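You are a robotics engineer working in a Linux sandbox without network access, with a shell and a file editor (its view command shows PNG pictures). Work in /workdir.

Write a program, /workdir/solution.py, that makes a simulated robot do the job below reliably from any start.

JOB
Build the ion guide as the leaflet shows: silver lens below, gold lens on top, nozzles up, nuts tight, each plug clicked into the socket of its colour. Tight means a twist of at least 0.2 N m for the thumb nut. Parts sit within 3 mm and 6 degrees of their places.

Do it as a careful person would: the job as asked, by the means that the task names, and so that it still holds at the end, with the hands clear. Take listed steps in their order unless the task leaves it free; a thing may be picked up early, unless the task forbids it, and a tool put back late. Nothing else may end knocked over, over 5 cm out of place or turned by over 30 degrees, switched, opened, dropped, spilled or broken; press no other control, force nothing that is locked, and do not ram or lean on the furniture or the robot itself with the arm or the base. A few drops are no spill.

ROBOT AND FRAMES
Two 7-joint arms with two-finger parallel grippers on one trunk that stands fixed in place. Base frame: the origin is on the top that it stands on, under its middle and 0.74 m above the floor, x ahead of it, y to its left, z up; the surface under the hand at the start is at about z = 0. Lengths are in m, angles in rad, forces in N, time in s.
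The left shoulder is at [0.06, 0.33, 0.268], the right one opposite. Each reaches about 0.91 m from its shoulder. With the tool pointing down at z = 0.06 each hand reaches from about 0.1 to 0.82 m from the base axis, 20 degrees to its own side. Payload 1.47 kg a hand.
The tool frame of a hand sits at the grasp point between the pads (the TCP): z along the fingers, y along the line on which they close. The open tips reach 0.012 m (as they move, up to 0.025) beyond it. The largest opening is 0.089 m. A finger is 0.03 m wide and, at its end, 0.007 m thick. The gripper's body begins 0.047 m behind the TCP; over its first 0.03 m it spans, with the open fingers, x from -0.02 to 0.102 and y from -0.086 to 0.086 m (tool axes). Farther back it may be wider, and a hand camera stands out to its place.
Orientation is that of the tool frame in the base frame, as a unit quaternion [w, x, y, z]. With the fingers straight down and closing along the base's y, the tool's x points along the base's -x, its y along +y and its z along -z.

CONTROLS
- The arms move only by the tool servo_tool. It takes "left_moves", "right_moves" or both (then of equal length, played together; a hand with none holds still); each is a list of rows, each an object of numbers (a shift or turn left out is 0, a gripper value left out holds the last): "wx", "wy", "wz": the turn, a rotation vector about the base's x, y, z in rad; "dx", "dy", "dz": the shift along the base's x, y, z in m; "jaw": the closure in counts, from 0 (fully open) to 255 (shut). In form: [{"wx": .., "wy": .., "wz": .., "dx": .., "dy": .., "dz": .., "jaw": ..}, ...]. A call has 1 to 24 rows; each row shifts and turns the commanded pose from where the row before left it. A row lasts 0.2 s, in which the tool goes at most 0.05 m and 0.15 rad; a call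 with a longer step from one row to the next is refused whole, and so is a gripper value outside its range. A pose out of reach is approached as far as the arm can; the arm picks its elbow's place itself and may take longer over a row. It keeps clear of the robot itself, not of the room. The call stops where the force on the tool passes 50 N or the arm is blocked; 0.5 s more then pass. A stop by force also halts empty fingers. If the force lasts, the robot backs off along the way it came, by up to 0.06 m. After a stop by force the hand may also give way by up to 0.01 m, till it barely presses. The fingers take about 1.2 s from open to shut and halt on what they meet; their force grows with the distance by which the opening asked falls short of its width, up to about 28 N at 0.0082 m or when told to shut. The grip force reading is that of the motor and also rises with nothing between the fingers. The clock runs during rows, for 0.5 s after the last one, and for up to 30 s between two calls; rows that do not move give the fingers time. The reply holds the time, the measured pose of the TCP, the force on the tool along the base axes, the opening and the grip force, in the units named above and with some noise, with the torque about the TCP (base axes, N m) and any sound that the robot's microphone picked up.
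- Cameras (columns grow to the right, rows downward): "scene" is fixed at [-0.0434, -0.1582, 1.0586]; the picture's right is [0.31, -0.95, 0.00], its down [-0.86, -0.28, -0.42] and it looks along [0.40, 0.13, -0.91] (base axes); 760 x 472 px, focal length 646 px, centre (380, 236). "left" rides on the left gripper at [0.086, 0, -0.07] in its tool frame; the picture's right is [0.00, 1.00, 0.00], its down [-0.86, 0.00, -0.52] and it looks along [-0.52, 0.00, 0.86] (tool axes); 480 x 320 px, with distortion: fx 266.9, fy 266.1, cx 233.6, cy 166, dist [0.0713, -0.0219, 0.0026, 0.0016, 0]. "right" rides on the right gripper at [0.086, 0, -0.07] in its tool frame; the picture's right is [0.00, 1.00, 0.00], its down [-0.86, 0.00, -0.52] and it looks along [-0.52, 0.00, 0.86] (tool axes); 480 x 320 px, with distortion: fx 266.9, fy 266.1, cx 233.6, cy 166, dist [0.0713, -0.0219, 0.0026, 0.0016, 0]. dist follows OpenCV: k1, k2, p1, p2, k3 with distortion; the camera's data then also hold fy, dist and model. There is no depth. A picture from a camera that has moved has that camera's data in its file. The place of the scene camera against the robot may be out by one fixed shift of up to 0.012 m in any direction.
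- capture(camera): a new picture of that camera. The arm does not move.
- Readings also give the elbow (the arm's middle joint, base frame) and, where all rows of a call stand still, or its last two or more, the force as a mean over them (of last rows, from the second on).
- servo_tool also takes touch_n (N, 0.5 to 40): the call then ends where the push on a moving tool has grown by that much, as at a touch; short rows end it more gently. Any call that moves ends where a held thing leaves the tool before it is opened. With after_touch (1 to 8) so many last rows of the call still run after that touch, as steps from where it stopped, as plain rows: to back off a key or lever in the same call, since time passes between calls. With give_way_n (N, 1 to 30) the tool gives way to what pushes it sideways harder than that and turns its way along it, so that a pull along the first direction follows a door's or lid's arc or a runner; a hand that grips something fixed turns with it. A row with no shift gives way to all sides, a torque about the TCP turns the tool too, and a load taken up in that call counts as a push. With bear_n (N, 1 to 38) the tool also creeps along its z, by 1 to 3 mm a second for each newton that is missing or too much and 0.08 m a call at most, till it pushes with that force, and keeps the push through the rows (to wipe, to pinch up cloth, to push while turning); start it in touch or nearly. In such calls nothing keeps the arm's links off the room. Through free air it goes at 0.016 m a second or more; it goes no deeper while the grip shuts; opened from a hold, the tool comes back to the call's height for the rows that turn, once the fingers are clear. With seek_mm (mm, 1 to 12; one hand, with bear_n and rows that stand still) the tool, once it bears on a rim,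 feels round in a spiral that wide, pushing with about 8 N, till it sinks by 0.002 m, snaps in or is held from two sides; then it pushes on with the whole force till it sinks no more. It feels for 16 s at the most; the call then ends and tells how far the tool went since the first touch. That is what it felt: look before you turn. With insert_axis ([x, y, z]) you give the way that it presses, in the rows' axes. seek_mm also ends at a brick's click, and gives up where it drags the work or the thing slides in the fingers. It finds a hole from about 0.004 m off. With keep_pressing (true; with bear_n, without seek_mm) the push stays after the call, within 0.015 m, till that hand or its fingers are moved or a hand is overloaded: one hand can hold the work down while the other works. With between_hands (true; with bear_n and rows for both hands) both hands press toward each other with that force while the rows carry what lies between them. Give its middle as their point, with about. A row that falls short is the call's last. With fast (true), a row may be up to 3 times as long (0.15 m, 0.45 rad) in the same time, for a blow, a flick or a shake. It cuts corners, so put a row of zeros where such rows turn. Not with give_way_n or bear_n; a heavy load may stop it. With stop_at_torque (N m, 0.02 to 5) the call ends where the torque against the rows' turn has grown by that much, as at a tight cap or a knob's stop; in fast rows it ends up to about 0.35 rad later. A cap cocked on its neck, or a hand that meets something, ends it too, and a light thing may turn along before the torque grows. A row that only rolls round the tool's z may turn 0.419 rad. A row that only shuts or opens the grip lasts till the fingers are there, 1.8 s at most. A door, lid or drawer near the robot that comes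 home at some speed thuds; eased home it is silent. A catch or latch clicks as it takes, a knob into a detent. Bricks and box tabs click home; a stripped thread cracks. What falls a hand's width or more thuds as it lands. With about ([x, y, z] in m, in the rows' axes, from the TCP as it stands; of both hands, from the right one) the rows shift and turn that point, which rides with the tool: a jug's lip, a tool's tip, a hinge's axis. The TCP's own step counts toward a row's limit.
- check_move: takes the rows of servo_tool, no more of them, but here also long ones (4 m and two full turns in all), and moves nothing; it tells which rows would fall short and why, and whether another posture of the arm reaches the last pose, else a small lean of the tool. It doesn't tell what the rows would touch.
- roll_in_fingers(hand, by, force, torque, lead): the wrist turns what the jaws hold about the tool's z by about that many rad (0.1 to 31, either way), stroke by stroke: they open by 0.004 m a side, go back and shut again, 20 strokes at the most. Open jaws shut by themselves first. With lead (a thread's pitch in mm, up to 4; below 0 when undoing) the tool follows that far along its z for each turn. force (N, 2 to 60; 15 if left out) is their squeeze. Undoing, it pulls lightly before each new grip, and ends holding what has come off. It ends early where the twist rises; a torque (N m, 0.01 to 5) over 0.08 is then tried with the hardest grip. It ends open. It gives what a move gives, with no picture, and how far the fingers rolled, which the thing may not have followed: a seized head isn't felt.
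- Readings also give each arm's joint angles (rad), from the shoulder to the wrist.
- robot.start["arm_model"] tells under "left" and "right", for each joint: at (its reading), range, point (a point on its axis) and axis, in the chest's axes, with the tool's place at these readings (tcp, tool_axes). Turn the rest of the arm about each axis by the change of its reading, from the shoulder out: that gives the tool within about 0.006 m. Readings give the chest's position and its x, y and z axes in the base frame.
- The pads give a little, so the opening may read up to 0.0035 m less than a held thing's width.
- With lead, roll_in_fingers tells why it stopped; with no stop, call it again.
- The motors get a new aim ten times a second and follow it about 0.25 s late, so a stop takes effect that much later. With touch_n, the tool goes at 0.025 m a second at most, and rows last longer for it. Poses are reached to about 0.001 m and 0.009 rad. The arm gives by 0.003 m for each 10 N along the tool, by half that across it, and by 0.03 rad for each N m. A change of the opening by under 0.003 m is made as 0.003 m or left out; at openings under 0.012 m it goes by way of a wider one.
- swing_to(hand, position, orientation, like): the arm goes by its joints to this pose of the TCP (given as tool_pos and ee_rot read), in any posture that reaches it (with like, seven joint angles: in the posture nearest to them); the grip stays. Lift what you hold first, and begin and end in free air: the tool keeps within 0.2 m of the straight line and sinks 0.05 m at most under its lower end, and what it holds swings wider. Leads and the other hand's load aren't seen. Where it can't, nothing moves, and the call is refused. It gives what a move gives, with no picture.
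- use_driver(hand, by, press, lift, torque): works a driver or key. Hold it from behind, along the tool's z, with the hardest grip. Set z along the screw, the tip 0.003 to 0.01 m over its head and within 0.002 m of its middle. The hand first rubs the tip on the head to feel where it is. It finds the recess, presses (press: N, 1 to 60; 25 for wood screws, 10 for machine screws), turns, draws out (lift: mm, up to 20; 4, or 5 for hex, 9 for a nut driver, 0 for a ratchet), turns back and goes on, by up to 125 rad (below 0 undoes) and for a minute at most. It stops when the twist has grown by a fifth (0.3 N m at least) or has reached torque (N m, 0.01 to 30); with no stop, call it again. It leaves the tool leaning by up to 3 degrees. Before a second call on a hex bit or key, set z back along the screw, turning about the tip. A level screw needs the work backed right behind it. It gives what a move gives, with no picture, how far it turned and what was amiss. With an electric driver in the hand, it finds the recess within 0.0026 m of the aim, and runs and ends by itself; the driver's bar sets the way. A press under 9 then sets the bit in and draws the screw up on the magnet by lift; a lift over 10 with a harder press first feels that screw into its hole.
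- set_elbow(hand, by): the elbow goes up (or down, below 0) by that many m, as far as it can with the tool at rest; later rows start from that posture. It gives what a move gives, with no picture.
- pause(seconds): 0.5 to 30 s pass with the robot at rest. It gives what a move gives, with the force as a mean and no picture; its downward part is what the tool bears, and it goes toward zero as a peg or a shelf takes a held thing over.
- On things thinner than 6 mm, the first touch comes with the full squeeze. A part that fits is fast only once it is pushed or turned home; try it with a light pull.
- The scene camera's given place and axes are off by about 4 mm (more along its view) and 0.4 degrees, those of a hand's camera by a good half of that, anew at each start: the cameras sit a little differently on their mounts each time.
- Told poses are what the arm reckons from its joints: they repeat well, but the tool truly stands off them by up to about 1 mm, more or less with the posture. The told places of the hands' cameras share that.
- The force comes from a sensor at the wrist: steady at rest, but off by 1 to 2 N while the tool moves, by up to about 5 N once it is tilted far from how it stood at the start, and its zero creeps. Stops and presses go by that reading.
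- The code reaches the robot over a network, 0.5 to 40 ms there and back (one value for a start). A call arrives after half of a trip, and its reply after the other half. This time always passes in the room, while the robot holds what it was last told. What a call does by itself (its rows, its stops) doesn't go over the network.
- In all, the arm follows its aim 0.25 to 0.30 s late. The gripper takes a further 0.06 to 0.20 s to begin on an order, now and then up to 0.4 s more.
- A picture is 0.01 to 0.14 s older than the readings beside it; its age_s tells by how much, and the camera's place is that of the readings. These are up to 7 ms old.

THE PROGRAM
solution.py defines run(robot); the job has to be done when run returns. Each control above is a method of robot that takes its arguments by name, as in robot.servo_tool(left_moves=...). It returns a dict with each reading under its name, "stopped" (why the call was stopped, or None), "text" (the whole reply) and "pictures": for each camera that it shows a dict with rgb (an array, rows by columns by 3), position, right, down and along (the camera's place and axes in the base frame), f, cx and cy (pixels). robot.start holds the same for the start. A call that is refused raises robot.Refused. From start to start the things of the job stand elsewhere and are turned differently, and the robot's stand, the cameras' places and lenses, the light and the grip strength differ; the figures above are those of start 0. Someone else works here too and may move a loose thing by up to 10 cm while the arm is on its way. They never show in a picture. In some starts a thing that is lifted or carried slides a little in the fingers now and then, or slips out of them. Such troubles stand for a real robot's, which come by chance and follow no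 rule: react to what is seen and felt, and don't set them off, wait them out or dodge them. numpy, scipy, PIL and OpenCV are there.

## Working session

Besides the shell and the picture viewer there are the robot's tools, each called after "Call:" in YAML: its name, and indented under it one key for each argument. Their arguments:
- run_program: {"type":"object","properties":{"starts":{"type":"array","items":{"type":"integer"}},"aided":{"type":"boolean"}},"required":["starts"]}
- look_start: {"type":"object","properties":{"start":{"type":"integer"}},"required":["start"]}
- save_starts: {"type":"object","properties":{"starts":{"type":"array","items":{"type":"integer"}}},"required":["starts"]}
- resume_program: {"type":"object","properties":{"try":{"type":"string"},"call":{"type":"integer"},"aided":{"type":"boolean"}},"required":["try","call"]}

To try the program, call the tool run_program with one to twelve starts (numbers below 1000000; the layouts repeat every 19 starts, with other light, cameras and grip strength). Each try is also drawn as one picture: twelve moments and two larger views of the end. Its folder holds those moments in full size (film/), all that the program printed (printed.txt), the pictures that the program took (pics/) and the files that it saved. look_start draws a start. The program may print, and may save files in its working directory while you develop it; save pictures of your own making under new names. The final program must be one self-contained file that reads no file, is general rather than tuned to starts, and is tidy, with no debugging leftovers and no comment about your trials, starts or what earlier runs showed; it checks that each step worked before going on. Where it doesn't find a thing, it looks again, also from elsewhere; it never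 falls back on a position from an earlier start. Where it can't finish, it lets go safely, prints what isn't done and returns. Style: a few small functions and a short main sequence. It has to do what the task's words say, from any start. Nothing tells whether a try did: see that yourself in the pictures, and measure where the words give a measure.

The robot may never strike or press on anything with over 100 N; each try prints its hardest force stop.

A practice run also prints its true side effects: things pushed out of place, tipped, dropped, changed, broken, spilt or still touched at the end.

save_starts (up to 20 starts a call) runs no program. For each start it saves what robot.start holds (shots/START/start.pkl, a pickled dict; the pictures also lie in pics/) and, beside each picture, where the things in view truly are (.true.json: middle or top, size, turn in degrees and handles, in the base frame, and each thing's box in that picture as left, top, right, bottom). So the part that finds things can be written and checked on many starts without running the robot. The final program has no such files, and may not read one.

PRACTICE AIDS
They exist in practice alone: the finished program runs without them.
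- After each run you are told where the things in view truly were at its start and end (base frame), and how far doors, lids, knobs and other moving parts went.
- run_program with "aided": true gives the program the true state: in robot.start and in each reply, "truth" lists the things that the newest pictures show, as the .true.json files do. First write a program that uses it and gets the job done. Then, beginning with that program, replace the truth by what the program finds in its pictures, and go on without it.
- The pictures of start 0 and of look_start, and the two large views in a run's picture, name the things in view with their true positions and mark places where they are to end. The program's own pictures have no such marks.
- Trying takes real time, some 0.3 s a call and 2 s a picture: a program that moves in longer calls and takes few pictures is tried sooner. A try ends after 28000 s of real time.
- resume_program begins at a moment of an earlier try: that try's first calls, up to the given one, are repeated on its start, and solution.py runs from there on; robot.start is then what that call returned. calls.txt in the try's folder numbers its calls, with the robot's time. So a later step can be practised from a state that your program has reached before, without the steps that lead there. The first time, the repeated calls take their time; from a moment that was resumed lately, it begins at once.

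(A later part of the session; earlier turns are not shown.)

```bash
cd /workdir; cat src/d_arm.py src/e_bench.py
```

```text
# ---------------------------------------------------------------- the arms

DOWN, NOWHERE = pitch(np.pi), shift(z=-10)
WIDE_OPEN = 0.0885
TRAVEL_HEIGHT, SWING_HEIGHT = 0.28, 0.25


class Failure(Exception):
    """The job can't be finished."""


class Setback(Exception):
    """A step did not work; it may be tried again."""


class Blocked(Setback):
    """An arm can't take the way that was chosen for it."""


class Missing(Setback):
    """A thing is not where it should be."""

    def __init__(self, thing):
        super().__init__(f"the {thing.kind} is not where it should be")
        self.thing = thing


def pointing(place, yaw, tilt=0.0):
    """A tool pose: the fingers point down, turned by yaw and then tilted about the line on which they close."""
    return shift(*place) @ spin(yaw) @ pitch(tilt) @ DOWN


def tilt_of(tool):
    return np.arctan2(tool[2, 0], -tool[2, 2])


def rows_through(poses, stride):
    """Servo rows, none longer than the stride, along straight lines through some poses."""
    rows = []
    for start, end in zip(poses, poses[1:]):
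        step = np.r_[end[:3, 3] - start[:3, 3], turn_between(start, end)]
        count = int(max(length(step[:3]) / stride, length(step[3:]) / 0.14)) + 1
        rows += [dict(zip(("dx", "dy", "dz", "wx", "wy", "wz"), (step / count).tolist()))] * count
    return rows


class Arm:
    """One arm: its kinematics, the pose that it was last sent to, its readings and its camera."""

    def __init__(self, robot, side):
        self.robot, self.side, self.sign = robot, side, 1 if side == "left" else -1
        model = robot.start["arm_model"][side]
        chest = frame(np.transpose(robot.start["chest axes"]), robot.start["chest position"])
        self.zero, self.limits = np.array(model["at"]), np.array(model["range"]) + [0.06, -0.06]
        self.pivots, self.axes = apply(chest, model["point"]), np.array(model["axis"]) @ chest[:3, :3].T
        self.tool = chest @ frame(Rotation.from_matrix(np.transpose(model["tool_axes"])).as_matrix(), model["tcp"])
        self.note(robot.start)
        self.aim, self.mount = self.pose, inverse(self.pose) @ camera_pose(robot.start["pictures"][side])
        self.parking = self.lookout(45, 0.3)
        self.parked_links = self.links(self.posture(self.parking)[None])
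        self.tint, self.calibrated, self.sounds = None, False, []
        self.load, self.grip, self.as_taken, self.way = None, None, None, None

    def note(self, reply):
        w, *xyz = reply[f"{self.side}_ee_rot"]
        self.pose = frame(Rotation.from_quat([*xyz, w]).as_matrix(), reply[f"{self.side}_tool_pos"])
        self.joints = np.array(reply[f"{self.side}_joint angles"])
        self.opening = reply[f"{self.side}_opening"]
        self.stopped = reply.get("stopped") or ""

    def forward(self, joints):
        """Tool poses, joint places and joint axes for rows of joint angles."""
        pose, pivots, axes = np.tile(np.eye(4), (len(joints), 1, 1)), [], []
        for pivot, axis, angles in zip(self.pivots, self.axes, (joints - self.zero).T):
            pivots.append(pose[:, :3, :3] @ pivot + pose[:, :3, 3])
            axes.append(pose[:, :3, :3] @ axis)
            step = np.tile(np.eye(4), (len(joints), 1, 1))
            step[:, :3, :3] = Rotation.from_rotvec(np.outer(angles, axis)).as_matrix()
            step[:, :3, 3] = pivot - step[:, :3, :3] @ pivot
            pose = pose @ step
        return pose @ self.tool, np.stack(pivots, 1), np.stack(axes, 1)

    def solve(self, targets, joints, free_roll=False):
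        """Joint angles near the given ones for each target pose, and how freely the arm moves there (0: no reach)."""
        for _ in range(40 if free_roll else 15):
            poses, pivots, axes = self.forward(joints)
            turn = Rotation.from_matrix(targets[:, :3, :3] @ poses[:, :3, :3].transpose(0, 2, 1)).as_rotvec()
            error = np.c_[targets[:, :3, 3] - poses[:, :3, 3], 0.3 * turn]
            slopes = np.concatenate([np.cross(axes, poses[:, None, :3, 3] - pivots), 0.3 * axes], 2)
            square = slopes.transpose(0, 2, 1) @ slopes
            if length(error).max() < 0.0005:
                break
            step = (slopes @ np.linalg.solve(square + 2e-4 * np.eye(6), error[..., None]))[..., 0]
            joints = joints + step * 0.4 / np.maximum(np.abs(step).max(1, keepdims=True), 0.4)
            joints[:, :6] = np.clip(joints[:, :6], *self.limits[:6].T)
        if free_roll:
            joints[:, 6] = wrap(joints[:, 6])
        reached = (length(error) < 0.001) & (np.abs(joints[:, 6]) < self.limits[6, 1] - 0.1)
        return joints, reached * np.sqrt(np.abs(np.linalg.eigvalsh(square)[:, 0]))

    def seeds(self, targets, swivels):
        """Postures to start from: the arm faces the wrist's place, with its elbow up or swung aside."""
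        wrists = targets[:, :3, 3] - 0.25 * targets[:, :3, 2] - self.pivots[0]
        facings = np.sign(self.axes[0, 2]) * np.arctan2(wrists[:, 1], wrists[:, 0])
        return np.array([[facing + swivel, 0.6 * abs(swivel) - 0.2, -swivel, 1.9, 0, 1.2, 0]
                         for facing, swivel in zip(facings, swivels)])

    def posture(self, target):
        return self.solve(target[None], self.seeds(target[None], [0]), free_roll=True)[0][0]

    def follow(self, routes, swivels):
        """The postures along each of some routes (rows of poses), and the least ease of motion on it."""
        steps = [self.solve(routes[:, 0], self.seeds(routes[:, 0], swivels), free_roll=True)]
        for poses in routes.swapaxes(0, 1)[1:]:
            steps.append(self.solve(poses, steps[-1][0]))
        postures, ease = zip(*steps)
        return np.stack(postures, 1), np.min(ease, 0)

    def lookout(self, bearing, radius, tilt=0.0, turn=0.0):
        """A pose high over the table, at a bearing (degrees, outward from straight ahead) from the arm's foot."""
        bearing = self.sign * np.radians(bearing)
        place = self.pivots[0, :2] + radius * np.array([np.cos(bearing), np.sin(bearing)])
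        return pointing([*place, 0.33], bearing + self.sign * turn + np.pi, tilt)

    def links(self, joints):
        """Points along the middle of the arm from the shoulder to the wrist, for rows of joint angles."""
        pivots = self.forward(joints)[1][:, [1, 3, 4, 5]]
        share = np.linspace(0.2, 1, 5)[:, None, None, None]
        return (pivots[:, :-1] + share * np.diff(pivots, axis=1)).reshape(-1, 3)

    def command(self, control, **arguments):
        reply = getattr(self.robot, control)(**arguments)
        self.note(reply)
        self.sounds.append(str(reply.get("heard")))
        if self.load and ("left the tool" in self.stopped or self.opening < self.grip.width - 0.005):
            part, self.load, self.aim = self.load, None, self.pose
            part.lose()
            raise Missing(part)
        return reply

    def is_at(self, pose):
        return length(self.pose[:3, 3] - pose[:3, 3]) < 0.003 and length(turn_between(self.pose, pose)) < 0.04

    def move(self, *targets, stride=0.045, **options):
        """Takes the tool along straight lines through the poses; tells whether it went all the way."""
        rows = rows_through([self.aim, *targets], stride)
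        for first in range(0, len(rows), 24):
            self.command("servo_tool", **{f"{self.side}_moves": rows[first:first + 24]}, **options)
            if self.stopped:
                break
        arrived = not self.stopped and self.is_at(targets[-1])
        on_line = shift(z=self.pose[2, 3] - targets[-1][2, 3]) @ targets[-1]
        self.aim = targets[-1] if arrived else on_line if self.is_at(on_line) else self.pose
        return arrived

    def go(self, *targets, **options):
        if not self.move(*targets, **options):
            raise Blocked(f"the {self.side} hand did not get through")

    def could_go(self, *targets):
        reply = self.robot.check_move(**{f"{self.side}_moves": rows_through([self.aim, *targets], 1.0)})
        return f"{self.side} hand would fall short" not in reply

    def lower(self, depth, force, speed=0.025):
        """Goes straight down until it feels a push; tells how far it came."""
        start = self.aim[2, 3]
        self.move(shift(z=-depth) @ self.aim, stride=0.045 if speed >= 0.025 else 0.2 * speed, touch_n=force)
        return start - self.pose[2, 3]

    def swing(self, target, joints=None):
        x, y, z, w = Rotation.from_matrix(target[:3, :3]).as_quat().tolist()
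        try:
            self.command("swing_to", hand=self.side, position=target[:3, 3].tolist(), orientation=[w, x, y, z],
                         like=(self.posture(target) if joints is None else joints).tolist())
        except self.robot.Refused:
            return False
        self.aim = target if self.is_at(target) else self.pose
        return self.is_at(target)

    def set_jaws(self, opening):
        closure = int(np.clip(round((WIDE_OPEN - opening) / 0.000346), 0, 255))
        self.command("servo_tool", **{f"{self.side}_moves": [{"jaw": closure}]})

    def look(self):
        self.command("pause", seconds=0.5)
        picture = self.robot.capture(camera=self.side)["pictures"][self.side]
        blockers = [(ROBOT_FEET, UPRIGHT), (fingers(round(1000 * self.opening)), self.pose)]
        view = View(picture, self.pose, self.mount, blockers)
        if self.tint is not None:
            view.balance(self.tint)
        return view


# ---------------------------------------------------------------- what stands where

class Thing:
    """A thing on the table; its pose is kept relative to the thing or hand that carries it, if any."""

    def __init__(self, kind, pose=NOWHERE, carrier=None):
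        self.kind, self.shape = kind, SHAPES[kind]
        self.mounted, self.strayed, self.bound_for, self.missed_at, self.detours = False, False, None, [], 0
        self.put(pose, carrier)

    def put(self, pose, carrier=None):
        self.carrier, self.offset = carrier, inverse(carrier.pose) @ pose if carrier else pose

    @property
    def pose(self):
        return self.carrier.pose @ self.offset if self.carrier else self.offset

    @property
    def lost(self):
        return self.pose[2, 3] < -1

    def lose(self):
        self.strayed = True
        self.missed_at.append(self.pose)
        self.put(NOWHERE)

    @contextlib.contextmanager
    def supposed_at(self, pose):
        kept = self.carrier, self.offset
        self.put(pose)
        try:
            yield
        finally:
            self.carrier, self.offset = kept


class Bench:
    """The two arms, the things on the table, and the ways that turned out to be blocked."""

    def __init__(self, robot):
        self.arms = [Arm(robot, side) for side in ("left", "right")]
        self.things = [Thing(kind) for kind in STOCK]
        self.dead_ends, self.plans, self.last_way, self.regrip = [], {}, None, False
        self.flange, self.rack, self.stand = (self.all(kind)[0] for kind in ("flange", "rack", "stand"))
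        self.survey_turns = itertools.cycle((0.0, 0.7, -0.7))
        self.things += [Thing("rod", self.rack.pose @ slot, self.rack) for slot in RACK_SLOTS]

    def other(self, arm):
        return self.arms[arm is self.arms[0]]

    def all(self, kind, mounted=False):
        return [thing for thing in self.things if thing.kind == kind and thing.mounted == mounted]

    def bodies(self, *left_out):
        """The robot's feet, then all that stands on the table, as (shape, pose)."""
        standing = (thing for thing in self.things if thing not in left_out and thing.carrier not in self.arms)
        return [(ROBOT_FEET, UPRIGHT), *((thing.shape, thing.pose) for thing in standing if not thing.lost)]

    def free_slots(self, part):
        """The free poses in which a rod can stand in the rack, or a plug in its stand."""
        holder, slots = (self.rack, RACK_SLOTS) if part.kind == "rod" else (self.stand, STAND_SLOTS)
        feet = [other.pose[:3, 3] for other in self.things if other not in (part, holder)]
        slots = [holder.pose @ slot for slot in slots]
        return [slot for slot in slots if all(length(slot[:3, 3] - foot) > 0.02 for foot in feet)]

    def recall(self, owner, pose, plan):
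        """Works out a plan that depends on a pose only once, until the plans are cleared."""
        key = owner, *pose.round(3).flat
        if key not in self.plans:
            self.plans[key] = plan()
        return self.plans[key]

    def misgiving(self, arm, tool):
        """How much a tool pose is like those that failed before; 1 or more rules it out."""
        return sum(max(1.2 - length(turn_between(tool, way.tool)) / 0.5, 0) for way in self.dead_ends
                   if arm is way.arm and length(tool[:3, 3] - way.tool[:3, 3]) < 0.04)

    def start_afresh(self, trouble):
        """When no way is left, gives those that failed before another chance."""
        error = Blocked(trouble) if self.dead_ends else Failure(trouble)
        self.dead_ends, self.last_way = [], None
        raise error

    def travel(self, arm, target, joints=None):
        """Swings an arm to a pose high over the table, with the other arm out of its way."""
        other = self.other(arm)
        for low in (hand for hand in self.arms if hand.aim[2, 3] < SWING_HEIGHT):
            low.go(shift(z=TRAVEL_HEIGHT - low.aim[2, 3]) @ low.aim, touch_n=15)
        if not other.is_at(other.parking):
            other.swing(other.parking)
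        if not (arm.swing(target, joints) or arm.swing(arm.parking) and arm.swing(target, joints)):
            raise Blocked(f"the {arm.side} arm found no way")
```

```bash
cd /workdir; cat src/h_skills.py src/i_main.py
```

```text
# ---------------------------------------------------------------- handling

# Where to try an entry (mm along and across the camera's line of sight, along which it judges least well).
HOPS = sorted(itertools.product(range(4, -5, -1), (0, 0.9, -0.9, 1.8, -1.8)), key=lambda hop: hop[0] ** 2 + 3 * hop[1] ** 2)[:25]
PIN_LENGTH, BORE_LENGTH = 0.009, 0.012
THREAD_PITCH, NUT_HOME, NUT_TORQUE, LEAST_TORQUE = 0.001, 0.160, 0.35, 0.26


def come_over(bench, way):
    arm, bench.last_way = way.arm, way
    bench.travel(arm, way.route[0], way.joints)
    if not arm.load:
        arm.set_jaws(way.opening)
    if not arm.could_go(*way.route[2:], *way.route[3::-1]):
        raise Blocked(f"the {arm.side} arm can't get down there")
    arm.way = way


def back_out(arm):
    """Leaves the work by the route on which the hand came; where that is barred, it first edges away from the robot."""
    for _ in range(3 if arm.way else 0):
        route = arm.way.route
        nearest = length(route[:, :3, 3] - arm.aim[:3, 3]).argmin()
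        rise = shift(z=max(route[0, 2, 3] - arm.aim[2, 3], 0)) @ arm.aim
        if arm.move(*[rise] if is_upright(route) else route[:max(nearest, 1)][::-1]) or not hemmed_in(arm.aim):
            break
        away = (berthed(arm.aim) - arm.aim)[:2, 3]
        arm.move(shift(*0.02 * away / length(away), 0.005) @ arm.aim, touch_n=10)
    arm.way = None


def reach_round(bench, part, way):
    """Puts the open fingers round a part, after a close look at it."""
    arm, (corner, hover) = way.arm, way.route[2:4]
    come_over(bench, way)
    arm.go(corner, hover)
    views = [arm.look()]
    pose, quality = max((best_fit(bench, part, shift(*nudge) @ way.pose, views) for nudge in NUDGES), key=lambda f: f[1])
    if quality < 0.3:
        raise Missing(part)
    part.put(pose, part.carrier)
    if length(turn_between(pose, way.pose)) > 0.3:
        raise Setback(f"the {part.kind} lies otherwise than it seemed")
    tool = pose @ way.grip.pose
    arm.go(pose @ inverse(way.pose) @ halfway(hover, way.tool))
    if not arm.move(tool, touch_n=7) and not arm.is_at(tool):
        raise Setback(f"something is in the way of the {part.kind}")


def pick(bench, part, way):
    arm = way.arm
    reach_round(bench, part, way)
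    arm.set_jaws(0)
    if abs(arm.opening - way.grip.width) > 0.003:
        raise Missing(part)
    arm.as_taken = inverse(way.grip.pose)
    arm.as_taken[[0, 2], 3] = (inverse(arm.pose) @ part.pose)[[0, 2], 3]
    arm.load, arm.grip, part.carrier, part.offset = part, way.grip, arm, arm.as_taken
    back_out(arm)


def shove(bench, part, way, push):
    """Pushes a part over the table with the side of a finger."""
    arm = way.arm
    reach_round(bench, part, way)
    start, part.detours = arm.aim, part.detours + 1
    arm.move(push @ start, touch_n=10)
    arm.move(start)
    raise Missing(part)


def release(arm, pose, carrier=None):
    """Lets go of the held part, which then has a given pose, and backs out."""
    part, arm.load = arm.load, None
    part.put(pose, carrier)
    arm.set_jaws(arm.opening + RELEASE_OPENING)
    back_out(arm)


def set_down(bench, way):
    """Sets the held part on the table, into the rack or into the stand."""
    arm, part = way.arm, way.arm.load
    come_over(bench, way)
    arm.go(shift(z=HOVER) @ way.tool)
    if part.kind in ("rod", *PLUGS) and way.pose[2, 2] > 0.9:
        holder, depth = (bench.rack, BORE_LENGTH) if part.kind == "rod" else (bench.stand, PIN_LENGTH)
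        slot = inverse(holder.pose) @ way.pose
        steady(bench, arm, [arm.look()], holder)
        feel_in(bench, arm, holder, shift(z=depth) @ slot)
        lead_down(arm, (holder.pose @ slot @ inverse(part.offset))[2, 3])
        release(arm, holder.pose @ slot)
    else:
        arm.lower(HOVER + 0.002, 6)
        release(arm, way.pose)
    part.detours += 1


def remeasure(bench, thing, views, held=None):
    """Measures the flange, the rack or a mounted part anew; what stands on the table is taken to stand level."""
    views, guess = [view.behind([(held.shape, view.tool @ held.offset)] if held else []) for view in views], thing.pose
    if not thing.carrier:
        guess = shift(*guess[:2, 3]) @ spin(np.arctan2(guess[1, 0], guess[0, 0]))
    pose, quality = measure(bench, thing, guess, views, FROM_ASIDE)
    if quality < 0.2:
        raise Missing(thing)
    thing.put(pose, thing.carrier)


def steady(bench, arm, views, anchor):
    """Measures the held part, for good, and the thing that is to take it."""
    measure_held(bench, arm, views)
    arm.as_taken = arm.load.offset
    remeasure(bench, anchor, views, arm.load)


def sight(bench, arm, over):
    """Measures the flange and the held part from both sides of a pose over the studs."""
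    views = []
    for side in (-0.04, 0.04):
        arm.go(over @ shift(y=side))
        views.append(arm.look())
    steady(bench, arm, views, bench.flange)
    arm.go(over)


def aside(tool, hop):
    across = tool[:3, 1]
    return shift(*0.001 * (hop[0] * np.cross(across, [0, 0, 1]) + hop[1] * across)) @ tool


def feel_in(bench, arm, anchor, entry):
    """Lowers the held part into its entry, a pose on the anchor; where it meets a rim, it tries a little aside."""
    part = arm.load

    def hover(height):
        return shift(z=height) @ anchor.pose @ entry @ inverse(part.offset)

    arm.go(hover(0.008))
    for count, hop in enumerate(HOPS):
        if count % 8 == 0:
            views = [arm.look()]
            measure_held(bench, arm, views)
            if anchor is not bench.flange:
                remeasure(bench, anchor, views, part)
        arm.go(aside(hover(0.004), hop))
        if arm.lower(0.010, 6, speed=0.01) > 0.008:
            return
        arm.go(shift(z=0.005) @ arm.aim)
    raise Setback(f"the {part.kind} does not go in")


def lead_down(arm, bottom):
    """Leads the held part down its studs or its hole until the tool is at a height; eases it past what it meets."""
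    line = arm.aim
    for count, hop in enumerate(HOPS[:7]):
        if count:
            arm.go(aside(shift(z=arm.aim[2, 3] + 0.003 - line[2, 3]) @ line, hop))
        arm.lower(arm.aim[2, 3] - bottom + 0.002, 10)
        if arm.pose[2, 3] < bottom + 0.003:
            return
    raise Setback(f"the {arm.load.kind} does not go down")


def click_in(arm, bottom):
    for force in (28, 38):
        arm.lower(arm.aim[2, 3] - bottom + 0.014, force, speed=0.01)
        if any("snap" in sound or "click" in sound for sound in arm.sounds):
            return
    raise Setback(f"the {arm.load.kind} does not click in")


def inspect(bench, arm, part, leeway):
    """Looks at a part that was just mounted, slantwise from above; tells how much higher it sits than it should."""
    across = arm.aim[:3, 1]
    arm.move(pointing([*part.pose[:2, 3], TRAVEL_HEIGHT], np.arctan2(-across[0], across[1])) @ shift(0.06))
    views = [arm.look()]
    remeasure(bench, bench.flange, views)
    pose, quality = measure(bench, part, part.pose, views, ON_SEAT)
    if quality < 0.2 or abs(pose[2, 3] - part.pose[2, 3]) > leeway:
        raise Missing(part)
    return pose[2, 3] - part.pose[2, 3]


def mount(bench, way, anchor):
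    """Brings the held part to its seat, as far down as the hand has room, and lets go."""
    arm, part = way.arm, way.arm.load
    seat, height = inverse(anchor.pose) @ way.pose, way.pose[2, 3]
    seated, part.bound_for = way.pose @ way.grip.pose, way.pose
    come_over(bench, way)
    sight(bench, arm, shift(z=STUD_TOP + 0.02 - height) @ seated)
    arm.sounds.clear()
    feel_in(bench, arm, anchor, shift(z=STUD_TOP - height if part.kind in ON_STUDS else PIN_LENGTH) @ seat)
    bottom = (anchor.pose @ seat @ inverse(part.offset) + way.tool - seated)[2, 3]
    (click_in if part.kind in PLUGS else lead_down)(arm, bottom)
    release(arm, anchor.pose @ seat, anchor)
    if part.kind not in PLUGS:
        inspect(bench, arm, part, 0.005)
    part.mounted = True


def screw(bench, nut, height):
    """Screws a nut down to a height over the flange's foot; tells whether it came tight before that."""
    way = cheapest(takings(bench, nut, [next(grips(nut))]))
    if not way:
        raise Setback("a nut can't be reached")
    arm, tight = way.arm, False
    reach_round(bench, nut, way)
    for _ in range(6):
        angle = (nut.offset[2, 3] - height) / THREAD_PITCH * 2 * np.pi
        if tight or angle < 1:
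            break
        reply = arm.command("roll_in_fingers", hand=arm.side, by=min(angle, 20), lead=1000 * THREAD_PITCH, torque=NUT_TORQUE)
        nut.offset = shift(z=-THREAD_PITCH * reply.get("fingers rolled", 0) / (2 * np.pi)) @ nut.offset
        slip = re.search(r"at about ([0-9.]+) N m", arm.stopped)
        arm.aim, tight = arm.pose, float(slip[1]) > LEAST_TORQUE if slip else "twist" in arm.stopped
    back_out(arm)
    if (lag := inspect(bench, arm, nut, 0.009)) > 0.004:
        nut.offset = shift(z=lag) @ nut.offset
    return tight and nut.offset[2, 3] < NUT_HOME + 0.003


def tighten(bench):
    """Runs both nuts down and tightens them by turns: one alone would tip the upper yoke over on the rods."""
    nuts = bench.all("nut", mounted=True)
    for _ in range(6):
        height = min(max(nut.offset[2, 3] for nut in nuts) - 0.0013, NUT_HOME + 0.0005)
        if all([screw(bench, nut, min(height, nut.offset[2, 3] - 0.0005)) for nut in nuts]):
            return True
    raise Failure("the nuts do not come tight")


# ---------------------------------------------------------------- the job

def at(x, y, z):
    return shift(x / 1000, y / 1000, z / 1000)


# The leaflet's steps: a part, the thing that takes it, and its seat on that thing (mm).
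STEPS = [
    ("red plug", "flange", at(-SOCKET_X, SOCKET_Y, 19)), ("blue plug", "flange", at(SOCKET_X, SOCKET_Y, 19)),
    ("silver lens", "flange", at(0, 0, 18)),
    *(("spacer", "flange", at(x, 0, 22)) for x in (-STUD_X, STUD_X)),
    ("yoke", "flange", at(0, 0, 34)),
    *(("rod", "yoke", at(x, y, 1)) for x, y in ROD_HOLES),
    ("yoke", "flange", at(0, 0, 134)),
    *(("spacer", "flange", at(x, 0, 144)) for x in (-STUD_X, STUD_X)),
    ("gold lens", "flange", at(0, 0, 156)),
    *(("nut", "flange", at(x, 0, 166)) for x in (-STUD_X, STUD_X)),
]
ATTEMPTS = 24


def fetch(bench, kind, seat):
    """Picks up a part of a kind, if possible so that it can go straight to its seat; gives the arm that holds it."""
    parts = [part for part in bench.all(kind) if part.strayed] or bench.all(kind)
    for plan, part in itertools.product((taking_for_seat, taking_for_detour), parts):
        if way := plan(bench, part, seat):
            pick(bench, part, way)
            return way.arm
    part = min(parts, key=lambda part: len(part.missed_at))
    if part.strayed and part.detours < 6:
        if choice := min(shovings(bench, part), key=lambda choice: choice[0].cost, default=None):
            shove(bench, part, *choice)
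    if len(part.missed_at) < 3:
        raise Missing(part)
    bench.start_afresh(f"no {kind} can be reached")


def install(bench, kind, anchor_kind, seat):
    """Moves a part of a kind to its seat, or to where it is better to take; tells whether the seat is filled."""
    anchor = bench.all(anchor_kind, mounted=anchor_kind != "flange")[0]
    goal, bench.plans = anchor.pose @ seat, {}
    for part in bench.all(kind):
        if kind not in PLUGS and length((part.pose - goal)[:3, 3]) < 0.004 and part.carrier not in bench.arms:
            part.put(goal, anchor)
            part.mounted = True
            return True
    arm = next((arm for arm in bench.arms if arm.load), None) or fetch(bench, kind, goal)
    holding, bench.plans = (bench, arm, arm.load, arm.grip), {}
    direct = way_to_seat(*holding, goal)
    if not direct or bench.regrip:
        if way := cheapest(ways_aside(*holding, goal)) or cheapest(ways_aside(*holding, None)):
            set_down(bench, way)
            return False
    if not direct:
        bench.start_afresh(f"there is no place for the {kind}")
    mount(bench, direct, anchor)
    return True


def recover(bench, setback):
    """Gets the hands clear, notes what not to try again, and looks for what has gone astray."""
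    missing = isinstance(setback, Missing)
    bench.regrip = type(setback) is Setback and any(arm.load for arm in bench.arms)
    if bench.last_way and not (missing and setback.thing.lost):
        bench.dead_ends.append(bench.last_way)
    bench.last_way = None
    if missing:
        (bench.flange if setback.thing.mounted else setback.thing).lose()
    for arm in bench.arms:
        if arm.way and not arm.load and arm.opening < arm.way.opening - 0.003:
            arm.set_jaws(arm.way.opening)
        back_out(arm)
    loose = [thing for thing in bench.things if not thing.mounted and thing.carrier not in bench.arms]
    if any(thing.strayed and thing.lost for thing in loose):
        search(bench, [], loose)


def persist(bench, task, *arguments):
    """Works at a task until it tells that it is done."""
    setback = None
    bench.dead_ends.clear()
    for _ in range(ATTEMPTS):
        try:
            bench.regrip = False
            if setback:
                recover(bench, setback)
            if task(bench, *arguments):
                return
            setback = None
        except Setback as error:
            setback = error
    raise Failure(str(setback or "too many attempts"))


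def put_away(bench, arm):
    """Sets the held part on a free spot, if need be just as it is held."""
    bench.dead_ends.clear()
    for way in itertools.islice(ways_aside(bench, arm, arm.load, arm.grip, None), 4):
        with contextlib.suppress(Blocked):
            return set_down(bench, way)
        back_out(arm)
    over = shift(*(next(free_spots(bench, arm.load)) - arm.load.pose)[:2, 3]) @ arm.aim
    arm.move(over)
    arm.lower(over[2, 3], 6)
    release(arm, arm.load.pose)
    arm.move(over)


def leave_off(bench):
    """Sets down what is still held and takes the hands clear."""
    for arm in sorted(bench.arms, key=lambda arm: not arm.way and not arm.load):
        for _ in range(3):
            with contextlib.suppress(Setback):
                back_out(arm)
                if arm.load:
                    put_away(bench, arm)
                arm.swing(arm.parking)
                break


def run(robot):
    bench = Bench(robot)
    for arm in bench.arms:
        arm.move(shift(z=0.34 - arm.aim[2, 3]) @ arm.aim)
    try:
        persist(bench, get_to_know)
        for step in STEPS:
            persist(bench, install, *step)
        persist(bench, tighten)
    except Failure as failure:
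        loose = [thing.kind for thing in bench.things if thing.kind in HOLDS and not thing.mounted]
        print(f"Not finished: {failure}. Not mounted: {', '.join(loose) or 'nothing'}. The nuts are not both tight.")
    leave_off(bench)
```

```bash
cd /workdir; cat src/f_plan.py src/g_look.py
```

```text
# ---------------------------------------------------------------- choosing how to hold and where to reach

# A part's width, the height on its axis where the pads close, how far the fingertips may reach below that,
# the hand's best and greatest tilt at the part's seat, and the number of turns that leave the part the same.
Hold = collections.namedtuple("Hold", "width height depths best_tilt most_tilt symmetry")
LENS_HOLD = Hold(0.050, 0.002, (0.006, 0.0025), 0.0, 0.1, 2)
PLUG_HOLD = Hold(0.014, 0.022, (0.0058,), -0.6, 0.85, 24)
HOLDS = {
    "silver lens": LENS_HOLD, "gold lens": LENS_HOLD, "red plug": PLUG_HOLD, "blue plug": PLUG_HOLD,
    "yoke": Hold(0.050, 0.005, (0.004,), 0.0, 0.1, 2),
    "spacer": Hold(0.017, 0.006, (0.005,), 0.8, 0.85, 48),
    "rod": Hold(0.008, 0.104, (0.004,), 0.0, 0.2, 24),
    "nut": Hold(0.027, 0.014, (0.008,), 0.0, 0.85, 24),
}
TILTS = (0.0, 0.3, -0.3, 0.6, -0.6, -0.68, 0.8, -0.8, 0.97, -0.97)
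SPARE_OPENINGS, RELEASE_OPENING, HOVER, SHOVE = (0.014, 0.075), 0.008, 0.05, 0.08
MAST = (-0.02, 0.0)
PILLARS = [((0.06, 0.33), 0.2), ((0.06, -0.33), 0.2), (MAST, 0.14)]
BENDS = [(1.0, 0.0), (0.78, 0.0), (0.85, 0.7)]

# The tool's pose in the part's frame, the width that is held, whether the part can be mounted that way,
# and the number of turns about the part's axis that serve as well.
Grip = collections.namedtuple("Grip", "cost pose width fits_seat symmetry")
# One way to a part: the part's pose, the tool's pose there, the route down to it and the posture at its top.
Reach = collections.namedtuple("Reach", "cost arm grip opening pose tool route joints")


def holding_points(part):
    """Where a part can be held: (drawback, point, turn of the hand, width, depths).
    A drawback of 1 is a makeshift, which serves only to set the part down elsewhere."""
    hold, lies = HOLDS[part.kind], abs(part.pose[2, 2]) < 0.95
    point, yaws = np.array([0, 0, hold.height]), (0, np.pi)[:1 + lies]
    if part.kind == "rod" and abs(part.pose[2, 2]) < 0.7:
        return [(1, [0, 0, 0.075], yaw, 0.016, (0.007,)) for yaw in yaws]
    points = [(0, point, yaw, hold.width, hold.depths) for yaw in yaws]
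    if part.kind in PLUGS and lies:
        points += [(0.5, point + [0, 0, 0.006], yaw, hold.width, hold.depths) for yaw in yaws]
    if hold.symmetry == 2:
        points += [(1, point + [x, 0, 0], 0, hold.width, hold.depths) for x in (-0.028, 0.028)]
    elif abs(part.pose[2, 2]) < 0.1:
        points += [(1, part.shape.middle, yaw + np.pi / 2, 2 * part.shape.extent[2], hold.depths) for yaw in yaws]
    return points


def level_axes(pose):
    """Axes that share a pose's y and have z up: along its own z if that is nearly upright."""
    up = pose[:3, 2] * np.sign(pose[2, 2]) if abs(pose[2, 2]) > 0.9 else [0, 0, 1]
    ahead = np.cross(pose[:3, 1], up)
    ahead /= length(ahead)
    return frame(np.c_[ahead, pose[:3, 1], np.cross(ahead, pose[:3, 1])])


def grips(part):
    """The grips that can take a part as it rests; a tilted pad has its lowest corner under the point that is held."""
    hold, level = HOLDS[part.kind], level_axes(part.pose)
    for drawback, point, yaw, width, depths in holding_points(part):
        for tilt, depth in itertools.product(TILTS, depths):
            side, corner = np.copysign(0.015, tilt), max(1 - abs(tilt) / 0.8, 0) ** 2
            pose = (inverse(part.pose) @ shift(*apply(part.pose, point)) @ level @ spin(yaw)
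                    @ pointing([side * corner, 0, -depth], 0, tilt) @ shift(side, 0, -fingertip(width)))
            seat_tilt = tilt_of(pose)
            fits_seat = drawback < 1 and abs(seat_tilt) < hold.most_tilt
            cost = 1.5 * abs(seat_tilt - hold.best_tilt) if fits_seat else 1 + abs(tilt)
            yield Grip(cost + drawback + 2 * depths.index(depth), pose, width, fits_seat, hold.symmetry)


def pushes(part, heading):
    """The grips that put the shut fingers behind a part, with their flat side toward a heading."""
    behind = shift(*apply(part.pose, part.shape.middle)) @ spin(heading - np.pi / 2)
    _, back, bottom = apply(inverse(behind) @ part.pose, part.shape.skin).min(0)
    for yaw, tilt in itertools.product((0, np.pi), TILTS[:5]):
        tool = (behind @ pointing([0, back - 0.02, bottom + 0.002], yaw, tilt)
                @ shift(0.015 * np.sign(tilt), 0, -fingertip(SPARE_OPENINGS[0])))
        yield Grip(abs(tilt), inverse(part.pose) @ tool, 0.0, False, 1)


def alike(pose, grip):
    """The poses in which a part looks the same and can be held from above with level jaws."""
    poses = np.array([pose @ spin(angle) for angle in turns(grip.symmetry)])
    slope = np.abs(poses[:, 2, 1])
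    return poses[((poses @ grip.pose)[:, 2, 2] < -0.5) & (slope < slope.min() + 0.1)]


def hand_gap(tool, openings, bodies):
    """The room that is left round the hand in a pose; below zero it does not fit there."""
    jaws = [fingers(round(1000 * opening)) for opening in openings]
    lowest = [apply(tool, shape.skin)[:, 2].min() for shape in (HAND, *jaws)]
    if lowest[0] < 0.004 or min(lowest) < -0.001:
        return -1.0
    return min(clearance(HAND, tool, bodies) - 0.004, *(clearance(shape, tool, bodies) - 0.0006 for shape in jaws))


def crowding(tool, opening):
    """Grows from 0 to 1 as the hand nears the robot itself; at 1 the robot won't go there."""
    jaws = fingers(round(1000 * opening))
    return 1 - min(clearance(shape, tool, [(ROBOT_BERTH, UPRIGHT)], 0.05) for shape in (HAND, jaws)) / 0.05


def hand_fits(tool, opening, bodies):
    return hand_gap(tool, [opening], bodies) > 0 and crowding(tool, opening) < 1


def is_hidden(point, eye, bodies):
    return any(shape.hides(apply(inverse(pose), eye), apply(inverse(pose), [point]))[0] for shape, pose in bodies)


def berthed(pose, share=1.0):
    """The nearest pose that is well away from the robot's own pillars."""
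    for pillar, berth in PILLARS:
        away = pose[:2, 3] - pillar
        pose = shift(*away * max(share * berth / length(away) - 1, 0)) @ pose
    return pose


def hemmed_in(pose):
    """How much closer a pose is to one of the robot's pillars than is comfortable."""
    return length((berthed(pose) - pose)[:2, 3])


def route_to(tool, height, share=0.0, righting=0.0):
    """Five poses from a height down to a tool pose. With a share of the berth round the robot's pillars,
    the hand comes down that far out, with some of its tilt righted, and then goes in along its fingers."""
    righted = pitch(-righting * tilt_of(tool) / 3)
    hover = tool @ shift(z=-HOVER) @ righted if share else shift(z=HOVER) @ tool
    corner = berthed(hover, share) @ righted @ righted
    return np.array([*(shift(z=share * (height - corner[2, 3])) @ corner for share in (1, 0.5, 0)), hover, tool])


def is_upright(route):
    return np.allclose(route[0, :2, 3], route[-1, :2, 3])


def way_is_free(bench, part, way, postures, bodies):
    """Whether the arm's links, its hand and the part that it carries keep clear of everything on a way."""
    points, tools = way.arm.links(postures), [*way.route[:-1], *map(halfway, way.route, way.route[1:])]
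    carried = [] if is_upright(way.route) else tools @ inverse(way.grip.pose)
    return (points[:, 2].min() > 0.08 and length(points[:, :2] - MAST).min() > 0.1
            and length(points[:, None] - bench.other(way.arm).parked_links).min() > 0.15
            and all(shape.distance(apply(inverse(pose), points)).min() > 0.095 for shape, pose in bodies[1:])
            and all(hand_fits(tool, way.opening, bodies) for tool in tools)
            and all(clearance(part.shape, pose, bodies) > 0 for pose in carried))


def reach(bench, arm, part, pose, grip, spare, slides=(0.0,)):
    """The best way for an arm to a part in a pose, or None. The hand is open by `spare` there;
    where it has no room, it may stop short by one of the slides."""
    bodies, poses, opening = bench.bodies(part), alike(pose, grip), min(grip.width + spare, WIDE_OPEN)
    if not len(poses):
        return None
    height = TRAVEL_HEIGHT + HOLDS[part.kind].height
    bends = BENDS if spare in SPARE_OPENINGS and hemmed_in(pose) else [()]
    routes = [route_to(tool, height, *bend) for bend in bends for tool in poses @ grip.pose]
    swivels, routes = np.repeat([0, -0.7, 0.7], len(routes)), np.array(3 * routes)
    postures, ease = arm.follow(routes, swivels)
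    costs, best = 0.1 / np.maximum(ease, 1e-3) + np.abs(swivels) + 5 * spare, None
    for i in np.argsort(costs)[:np.count_nonzero(ease > 0.04)]:
        if best and best.cost < costs[i] + 0.3:
            break
        for slide in slides:
            tool = shift(z=slide) @ routes[i, -1]
            gap = hand_gap(tool, (grip.width, opening), bodies)
            if gap > 0:
                risks = crowding(tool, opening), bench.misgiving(arm, tool)
                hidden = is_hidden(apply(pose, part.shape.middle), (tool @ arm.mount)[:3, 3], bodies)
                cost = costs[i] + 10 * slide + max(0, 1 - gap / 0.008) + 2 * sum(risks) + hidden
                route = route_to(tool, height) if slide else routes[i]
                way = Reach(cost, arm, grip, opening, poses[i % len(poses)], tool, route, postures[i, 0])
                better = not best or cost < best.cost
                if better and max(risks) < 1 and way_is_free(bench, part, way, postures[i], bodies):
                    best = way
                break
    return best


def takings(bench, part, options, seat=None):
    """The reaches that can take a part with one of the grips, the better grips first; with a seat, only those
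    that lead on to it. Close to a pillar, wide open fingers may pass on either side of it."""
    spares = SPARE_OPENINGS[:1 + (hemmed_in(part.pose) > 0.06)]
    for grip, arm in itertools.product(sorted(options, key=lambda grip: grip.cost), bench.arms):
        leave = None if seat is None else way_to_seat(bench, arm, part, grip, seat)
        if seat is None or leave:
            if take := cheapest(filter(None, (reach(bench, arm, part, part.pose, grip, spare) for spare in spares))):
                yield take._replace(cost=take.cost + grip.cost + (leave.cost if leave else 0))


def way_to_seat(bench, arm, part, grip, seat):
    """The best reach that brings a part, held in a grip, to its seat or far down the studs, or None."""
    slides = np.arange(0, max((STUD_TOP - 0.055 - seat[2, 3]) * (part.kind in ON_STUDS), 0.001), 0.008)
    plan = functools.partial(reach, bench, arm, part, seat, grip, RELEASE_OPENING, slides)
    return bench.recall((arm, part), grip.pose, plan) if grip.fits_seat else None


def taking_for_seat(bench, part, seat):
    """The best reach that takes a part so that it can go straight to its seat, or None."""
    best = None
    for take in takings(bench, part, grips(part), seat):
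        if best and best.cost < take.grip.cost + 2:
            break
        best = cheapest(filter(None, (best, take)))
    return best


def free_spots(bench, part):
    """Resting poses for a part on the bare table, the roomiest and easiest to reach first."""
    points = grid(np.arange(0.14, 0.45, 0.02), np.arange(-0.5, 0.51, 0.02), 0.005).reshape(-1, 3)
    room = np.min([shape.distance(apply(inverse(pose), points)) for shape, pose in bench.bodies(part)], 0)
    merit = np.minimum(room - part.shape.radius, 0.06) - 0.1 * length(points - [0.3, 0, 0])
    for pillar, berth in PILLARS:
        merit -= 0.4 * np.maximum(berth + 0.05 - length(points[:, :2] - pillar), 0)
    for _ in range(8):
        best = merit.argmax()
        for rest, _, angles in RESTS[part.kind] * bool(room[best] > part.shape.radius + 0.005):
            if apply(rest, part.shape.skin)[:, 2].min() < 0.001:
                yield from (shift(*points[best, :2]) @ spin(angle) @ rest for angle in angles[::len(angles) // 6 or 1])
        merit[length(points - points[best]) < 0.07] = -1


def ways_aside(bench, arm, part, grip, seat):
    """The reaches that set a part, held in a grip, on a free spot; with a seat, only spots that lead on to it."""
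    slots, spots = bench.free_slots(part) if part.kind in ("rod", *PLUGS) else [], list(free_spots(bench, part))
    for spot in slots + spots if part.kind == "rod" else spots + slots:
        with part.supposed_at(spot):
            onward = None if seat is None else bench.recall(part, spot, lambda: taking_for_seat(bench, part, seat))
        if (seat is None or onward) and (leave := reach(bench, arm, part, spot, grip, RELEASE_OPENING)):
            yield leave._replace(cost=leave.cost + (onward.cost if onward else 0))


def cheapest(ways, among=8):
    return min(itertools.islice(ways, among), key=lambda way: way.cost, default=None)


def taking_for_detour(bench, part, seat):
    """A reach that takes a part so that it can be set down where it is better to take, or None."""
    takes = sorted(itertools.islice(takings(bench, part, grips(part)), 12), key=lambda take: take.cost)
    for goal, take in itertools.product((seat, None)[:1 + (part.detours < 3)], takes):
        if any(ways_aside(bench, take.arm, part, take.grip, goal)):
            return take._replace(grip=take.grip._replace(fits_seat=False))
    return None


def shovings(bench, part):
    """The reaches from which a part that can't be taken can be pushed to where it can, each with its push."""
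    bodies, across = bench.bodies(part), part.pose[:2, 1]
    for heading in np.arctan2(across[1], across[0]) + turns(4):
        path = [shift(run * np.cos(heading), run * np.sin(heading)) for run in np.linspace(0, SHOVE, 5)[1:]]
        with part.supposed_at(path[-1] @ part.pose):
            onward = next(takings(bench, part, grips(part)), None)
        if not onward or any(clearance(part.shape, step @ part.pose, bodies) < 0 for step in path):
            continue
        for grip, arm in itertools.product(pushes(part, heading), bench.arms):
            way = reach(bench, arm, part, part.pose, grip, SPARE_OPENINGS[0])
            if way and all(hand_fits(step @ way.tool, way.opening, bodies) for step in path):
                yield way._replace(cost=way.cost + grip.cost + onward.cost), path[-1]


# ---------------------------------------------------------------- looking

# Bearing, distance, tilt and turn of a hand for each picture of a look over the table.
LOOKOUTS = [(90, 0.24, 0.05, 0), (38, 0.38, 0.3, 0), (-5, 0.43, 0.45, 0), (-38, 0.47, 0.45, 0),
            (-35, 0.28, 0.1, 0), (-68, 0.22, 0, 0), (-55, 0.27, 0.2, 1.0), (20, 0.27, 0.05, 0)]

# How far a pose may be off before a fit: shifts along and turns about x, y and z.
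ON_TABLE = (0.004, 0.004, 0.0003, 0.002, 0.002, 0.1)
ASKEW = (0.004, 0.004, 0.006, 0.15, 0.15, 0.1)
FROM_ASIDE = (0.004, 0.004, 0.001, 0.003, 0.003, 0.05)
ON_SEAT = (0.0004, 0.0004, 0.004, 0.01, 0.01, 0.01)
IN_FINGERS = (0.001, 0.0002, 0.001, 0.003, 0.015, 0.003)
SLID_IN_FINGERS = (0.003, 0.0002, 0.005, 0.003, 0.1, 0.003)
NUDGES = [(0, 0), (0.004, 0), (-0.004, 0), (0, 0.004), (0, -0.004)]


def measure(bench, thing, guess, views, doubt=ON_TABLE):
    """A thing's pose as the views show it, and how well its edges and its paint agree with them (0 to 1)."""
    with thing.supposed_at(guess):
        views = [view.behind(bench.bodies(thing)[1:]) for view in views]
    pose, share = refine(thing.shape, guess, views, doubt)
    return pose, share * paint_share(thing.kind, pose, views)


def best_fit(bench, thing, guess, views):
    """Like measure, but tries a part with unlike ends both ways round, and one that has strayed also askew."""
    fits = [measure(bench, thing, guess, views)]
    if thing.kind in PLUGS or thing.kind == "nut" and thing.strayed:
        pivot = shift(*thing.shape.solids[1, :3] if abs(guess[2, 2]) < 0.7 else thing.shape.middle)
        fits.append(measure(bench, thing, guess @ pivot @ UPSIDE_DOWN @ inverse(pivot), views))
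    pose, quality = max(fits, key=lambda fit: fit[1])
    if thing.strayed and thing.kind in HOLDS and len(views) > 1 and quality > 0.05:
        askew, askew_quality = measure(bench, thing, pose, views, ASKEW)
        if askew_quality > quality + 0.08:
            return shift(z=max(-apply(askew, thing.shape.skin)[:, 2].min(), 0)) @ askew, askew_quality
    return pose, quality


def measure_held(bench, arm, views):
    """Corrects where the held part sits in the fingers; it takes clear signs to believe that it has slid."""
    part, views = arm.load, [view.behind(bench.bodies()[1:]) for view in views]

    def fit(offset, doubt, handicap):
        pads = shift(*apply(offset, [0, 0, HOLDS[part.kind].height]))
        rest = inverse(pads) @ offset
        v, share = align(part.shape, views, lambda w, view: inverse(view.mount) @ pads @ twist(w) @ rest,
                         doubt, reaches=(10, 5, 2.5, 1.5))
        return share - handicap, pads @ twist(v) @ rest

    slid = shift(*-0.006 * arm.pose[2, :3]) @ arm.as_taken
    fits = [fit(arm.as_taken, IN_FINGERS, 0.0), *(fit(start, SLID_IN_FINGERS, 0.17) for start in (arm.as_taken, slid))]
    share, part.offset = max(fits, key=lambda fit: fit[0])
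    if share < 0.15:
        raise Setback(f"the {part.kind} does not sit in the fingers as it should")
    return share


def survey(bench, arm, turn):
    views = []
    for bearing, radius, tilt, own_turn in LOOKOUTS:
        with contextlib.suppress(Blocked):
            bench.travel(arm, arm.lookout(bearing, radius, tilt, own_turn + turn))
            views.append(arm.look())
    if arm.tint is None:
        arm.tint = table_tint(views)
        for view in views:
            view.balance(arm.tint)
    return views


def best_views(views, thing, pose):
    points = apply(pose, thing.shape.skin[::5])
    merits = [view.sees(points).mean() / length(view.camera[:3, 3] - points.mean(0)) for view in views]
    return [views[i] for i in np.argsort(merits)[-3:]]


def guesses(bench, thing, views):
    """Poses in which a thing may be, as (how likely, pose)."""
    bodies, rests = bench.bodies(thing), RESTS[thing.kind]
    anywhere = thing.strayed and thing.kind in HOLDS
    for (rest, z, angles), ledge in itertools.product(rests, LEDGES) if anywhere else [(rests[0], 0)]:
        rest = shift(z=ledge) @ rest, z + ledge, angles
        for score, pose in candidates(thing.kind, rest, views, bodies[1:], 3 + len(bench.all(thing.kind))):
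            middle = apply(pose, thing.shape.middle)
            taken = any(length(middle - apply(place, shape.middle)) < 0.015 for shape, place in bodies
                        if shape.radius < 2 * thing.shape.radius)
            gap = clearance(thing.shape, pose, bodies)
            if thing.kind not in HOLDS or not taken and gap > -0.006 and (gap < 0.006 or not ledge):
                yield score, pose
    if anywhere and thing.bound_for is not None:
        for rise in np.arange(0, STUD_TOP - thing.bound_for[2, 3], 0.006) if thing.kind in ON_STUDS else (0, 0.004):
            yield 0.5, shift(z=rise) @ thing.bound_for
    if anywhere and thing.kind == "rod":
        for slot in bench.free_slots(thing):
            yield from ((0.5, slot @ lean) for lean in [UPRIGHT, *LEANING_IN_BORE])


def locate(bench, thing, views):
    """Finds a thing in the views, unless they show that it has stayed where it was."""
    def fit(score, guess):
        pose, quality = best_fit(bench, thing, guess, best_views(views, thing, guess))
        misses = sum(length((pose - missed)[:3, 3]) < 0.01 for missed in thing.missed_at)
        return np.sqrt(score * quality) * 0.8 ** min(misses, 3), pose

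    least = 0.15 if thing.lost else max(0.25, fit(1.0, thing.pose)[0])
    if least < 0.45:
        merit, pose = max((fit(*guess) for guess in guesses(bench, thing, views)), key=lambda f: f[0], default=(0, 0))
        if merit > least:
            thing.put(level_across(pose) if thing.kind in HOLDS and HOLDS[thing.kind].symmetry > 2 else pose)


def level_across(pose):
    """The pose of a round part, turned about its axis until its y is level."""
    return pose @ spin(np.arctan2(pose[2, 1], pose[2, 0]))


def search(bench, views, wanted):
    """Looks over the table, from new places each time, until the wanted things are found."""
    for attempt in range(3):
        if attempt or not views:
            turn = next(bench.survey_turns)
            views += [view for arm in bench.arms if not arm.load for view in survey(bench, arm, turn)]
        for thing in wanted:
            locate(bench, thing, views)
        if not any(thing.lost for thing in wanted):
            return
    raise Failure("not found: " + ", ".join(thing.kind for thing in wanted if thing.lost))


def calibrate(bench, arm):
    """Finds how a hand's camera truly sits, from pictures of the flange taken all round."""
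    flange, views = bench.flange, []
    toward = flange.pose[:2, 3] - arm.pivots[0, :2]
    middle = [*(arm.pivots[0, :2] + toward * np.clip(length(toward), 0.28, 0.52) / length(toward)), 0.23]
    facing = np.arctan2(toward[1], toward[0]) + np.pi
    bench.travel(arm, shift(z=0.06) @ pointing(middle, facing - 2.36))
    for turn, aside, tilt in ((-2.36, 0, 0), (-0.79, 0, 0), (0, -0.06, 0), (0, 0, -0.4), (0, 0, 0.4),
                              (0.79, 0, 0), (1.57, 0.06, 0), (2.36, 0, 0)):
        arm.move(pointing(middle, facing + turn) @ shift(0, aside, -0.05 * tilt) @ pitch(tilt) @ shift(0.12 * tilt))
        views.append(arm.look())
    arm.move(shift(z=0.06) @ arm.aim)
    v, share = align(flange.shape, views,
                     lambda w, view: inverse(view.camera @ twist(w[:6])) @ shift(*w[6:9]) @ flange.pose @ spin(w[9]),
                     [0.0025, 0.0025, 0.005, 0.004, 0.004, 0.004, 0.005, 0.005, 0.0002, 0.05], (10, 6, 4, 2.5, 1.5, 1.5))
    if share < 0.5:
        raise Missing(flange)
    arm.mount[:], arm.calibrated = arm.mount @ twist(v[:6]), True
    flange.put(shift(*v[6:9]) @ flange.pose @ spin(v[9]))


def get_to_know(bench):
    """Finds the flange, calibrates the cameras on it and finds everything else."""
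    views = []
    search(bench, views, bench.things[:2])
    for arm in reversed(bench.arms):
        if not arm.calibrated:
            calibrate(bench, arm)
    search(bench, views, bench.things)
    return True
```

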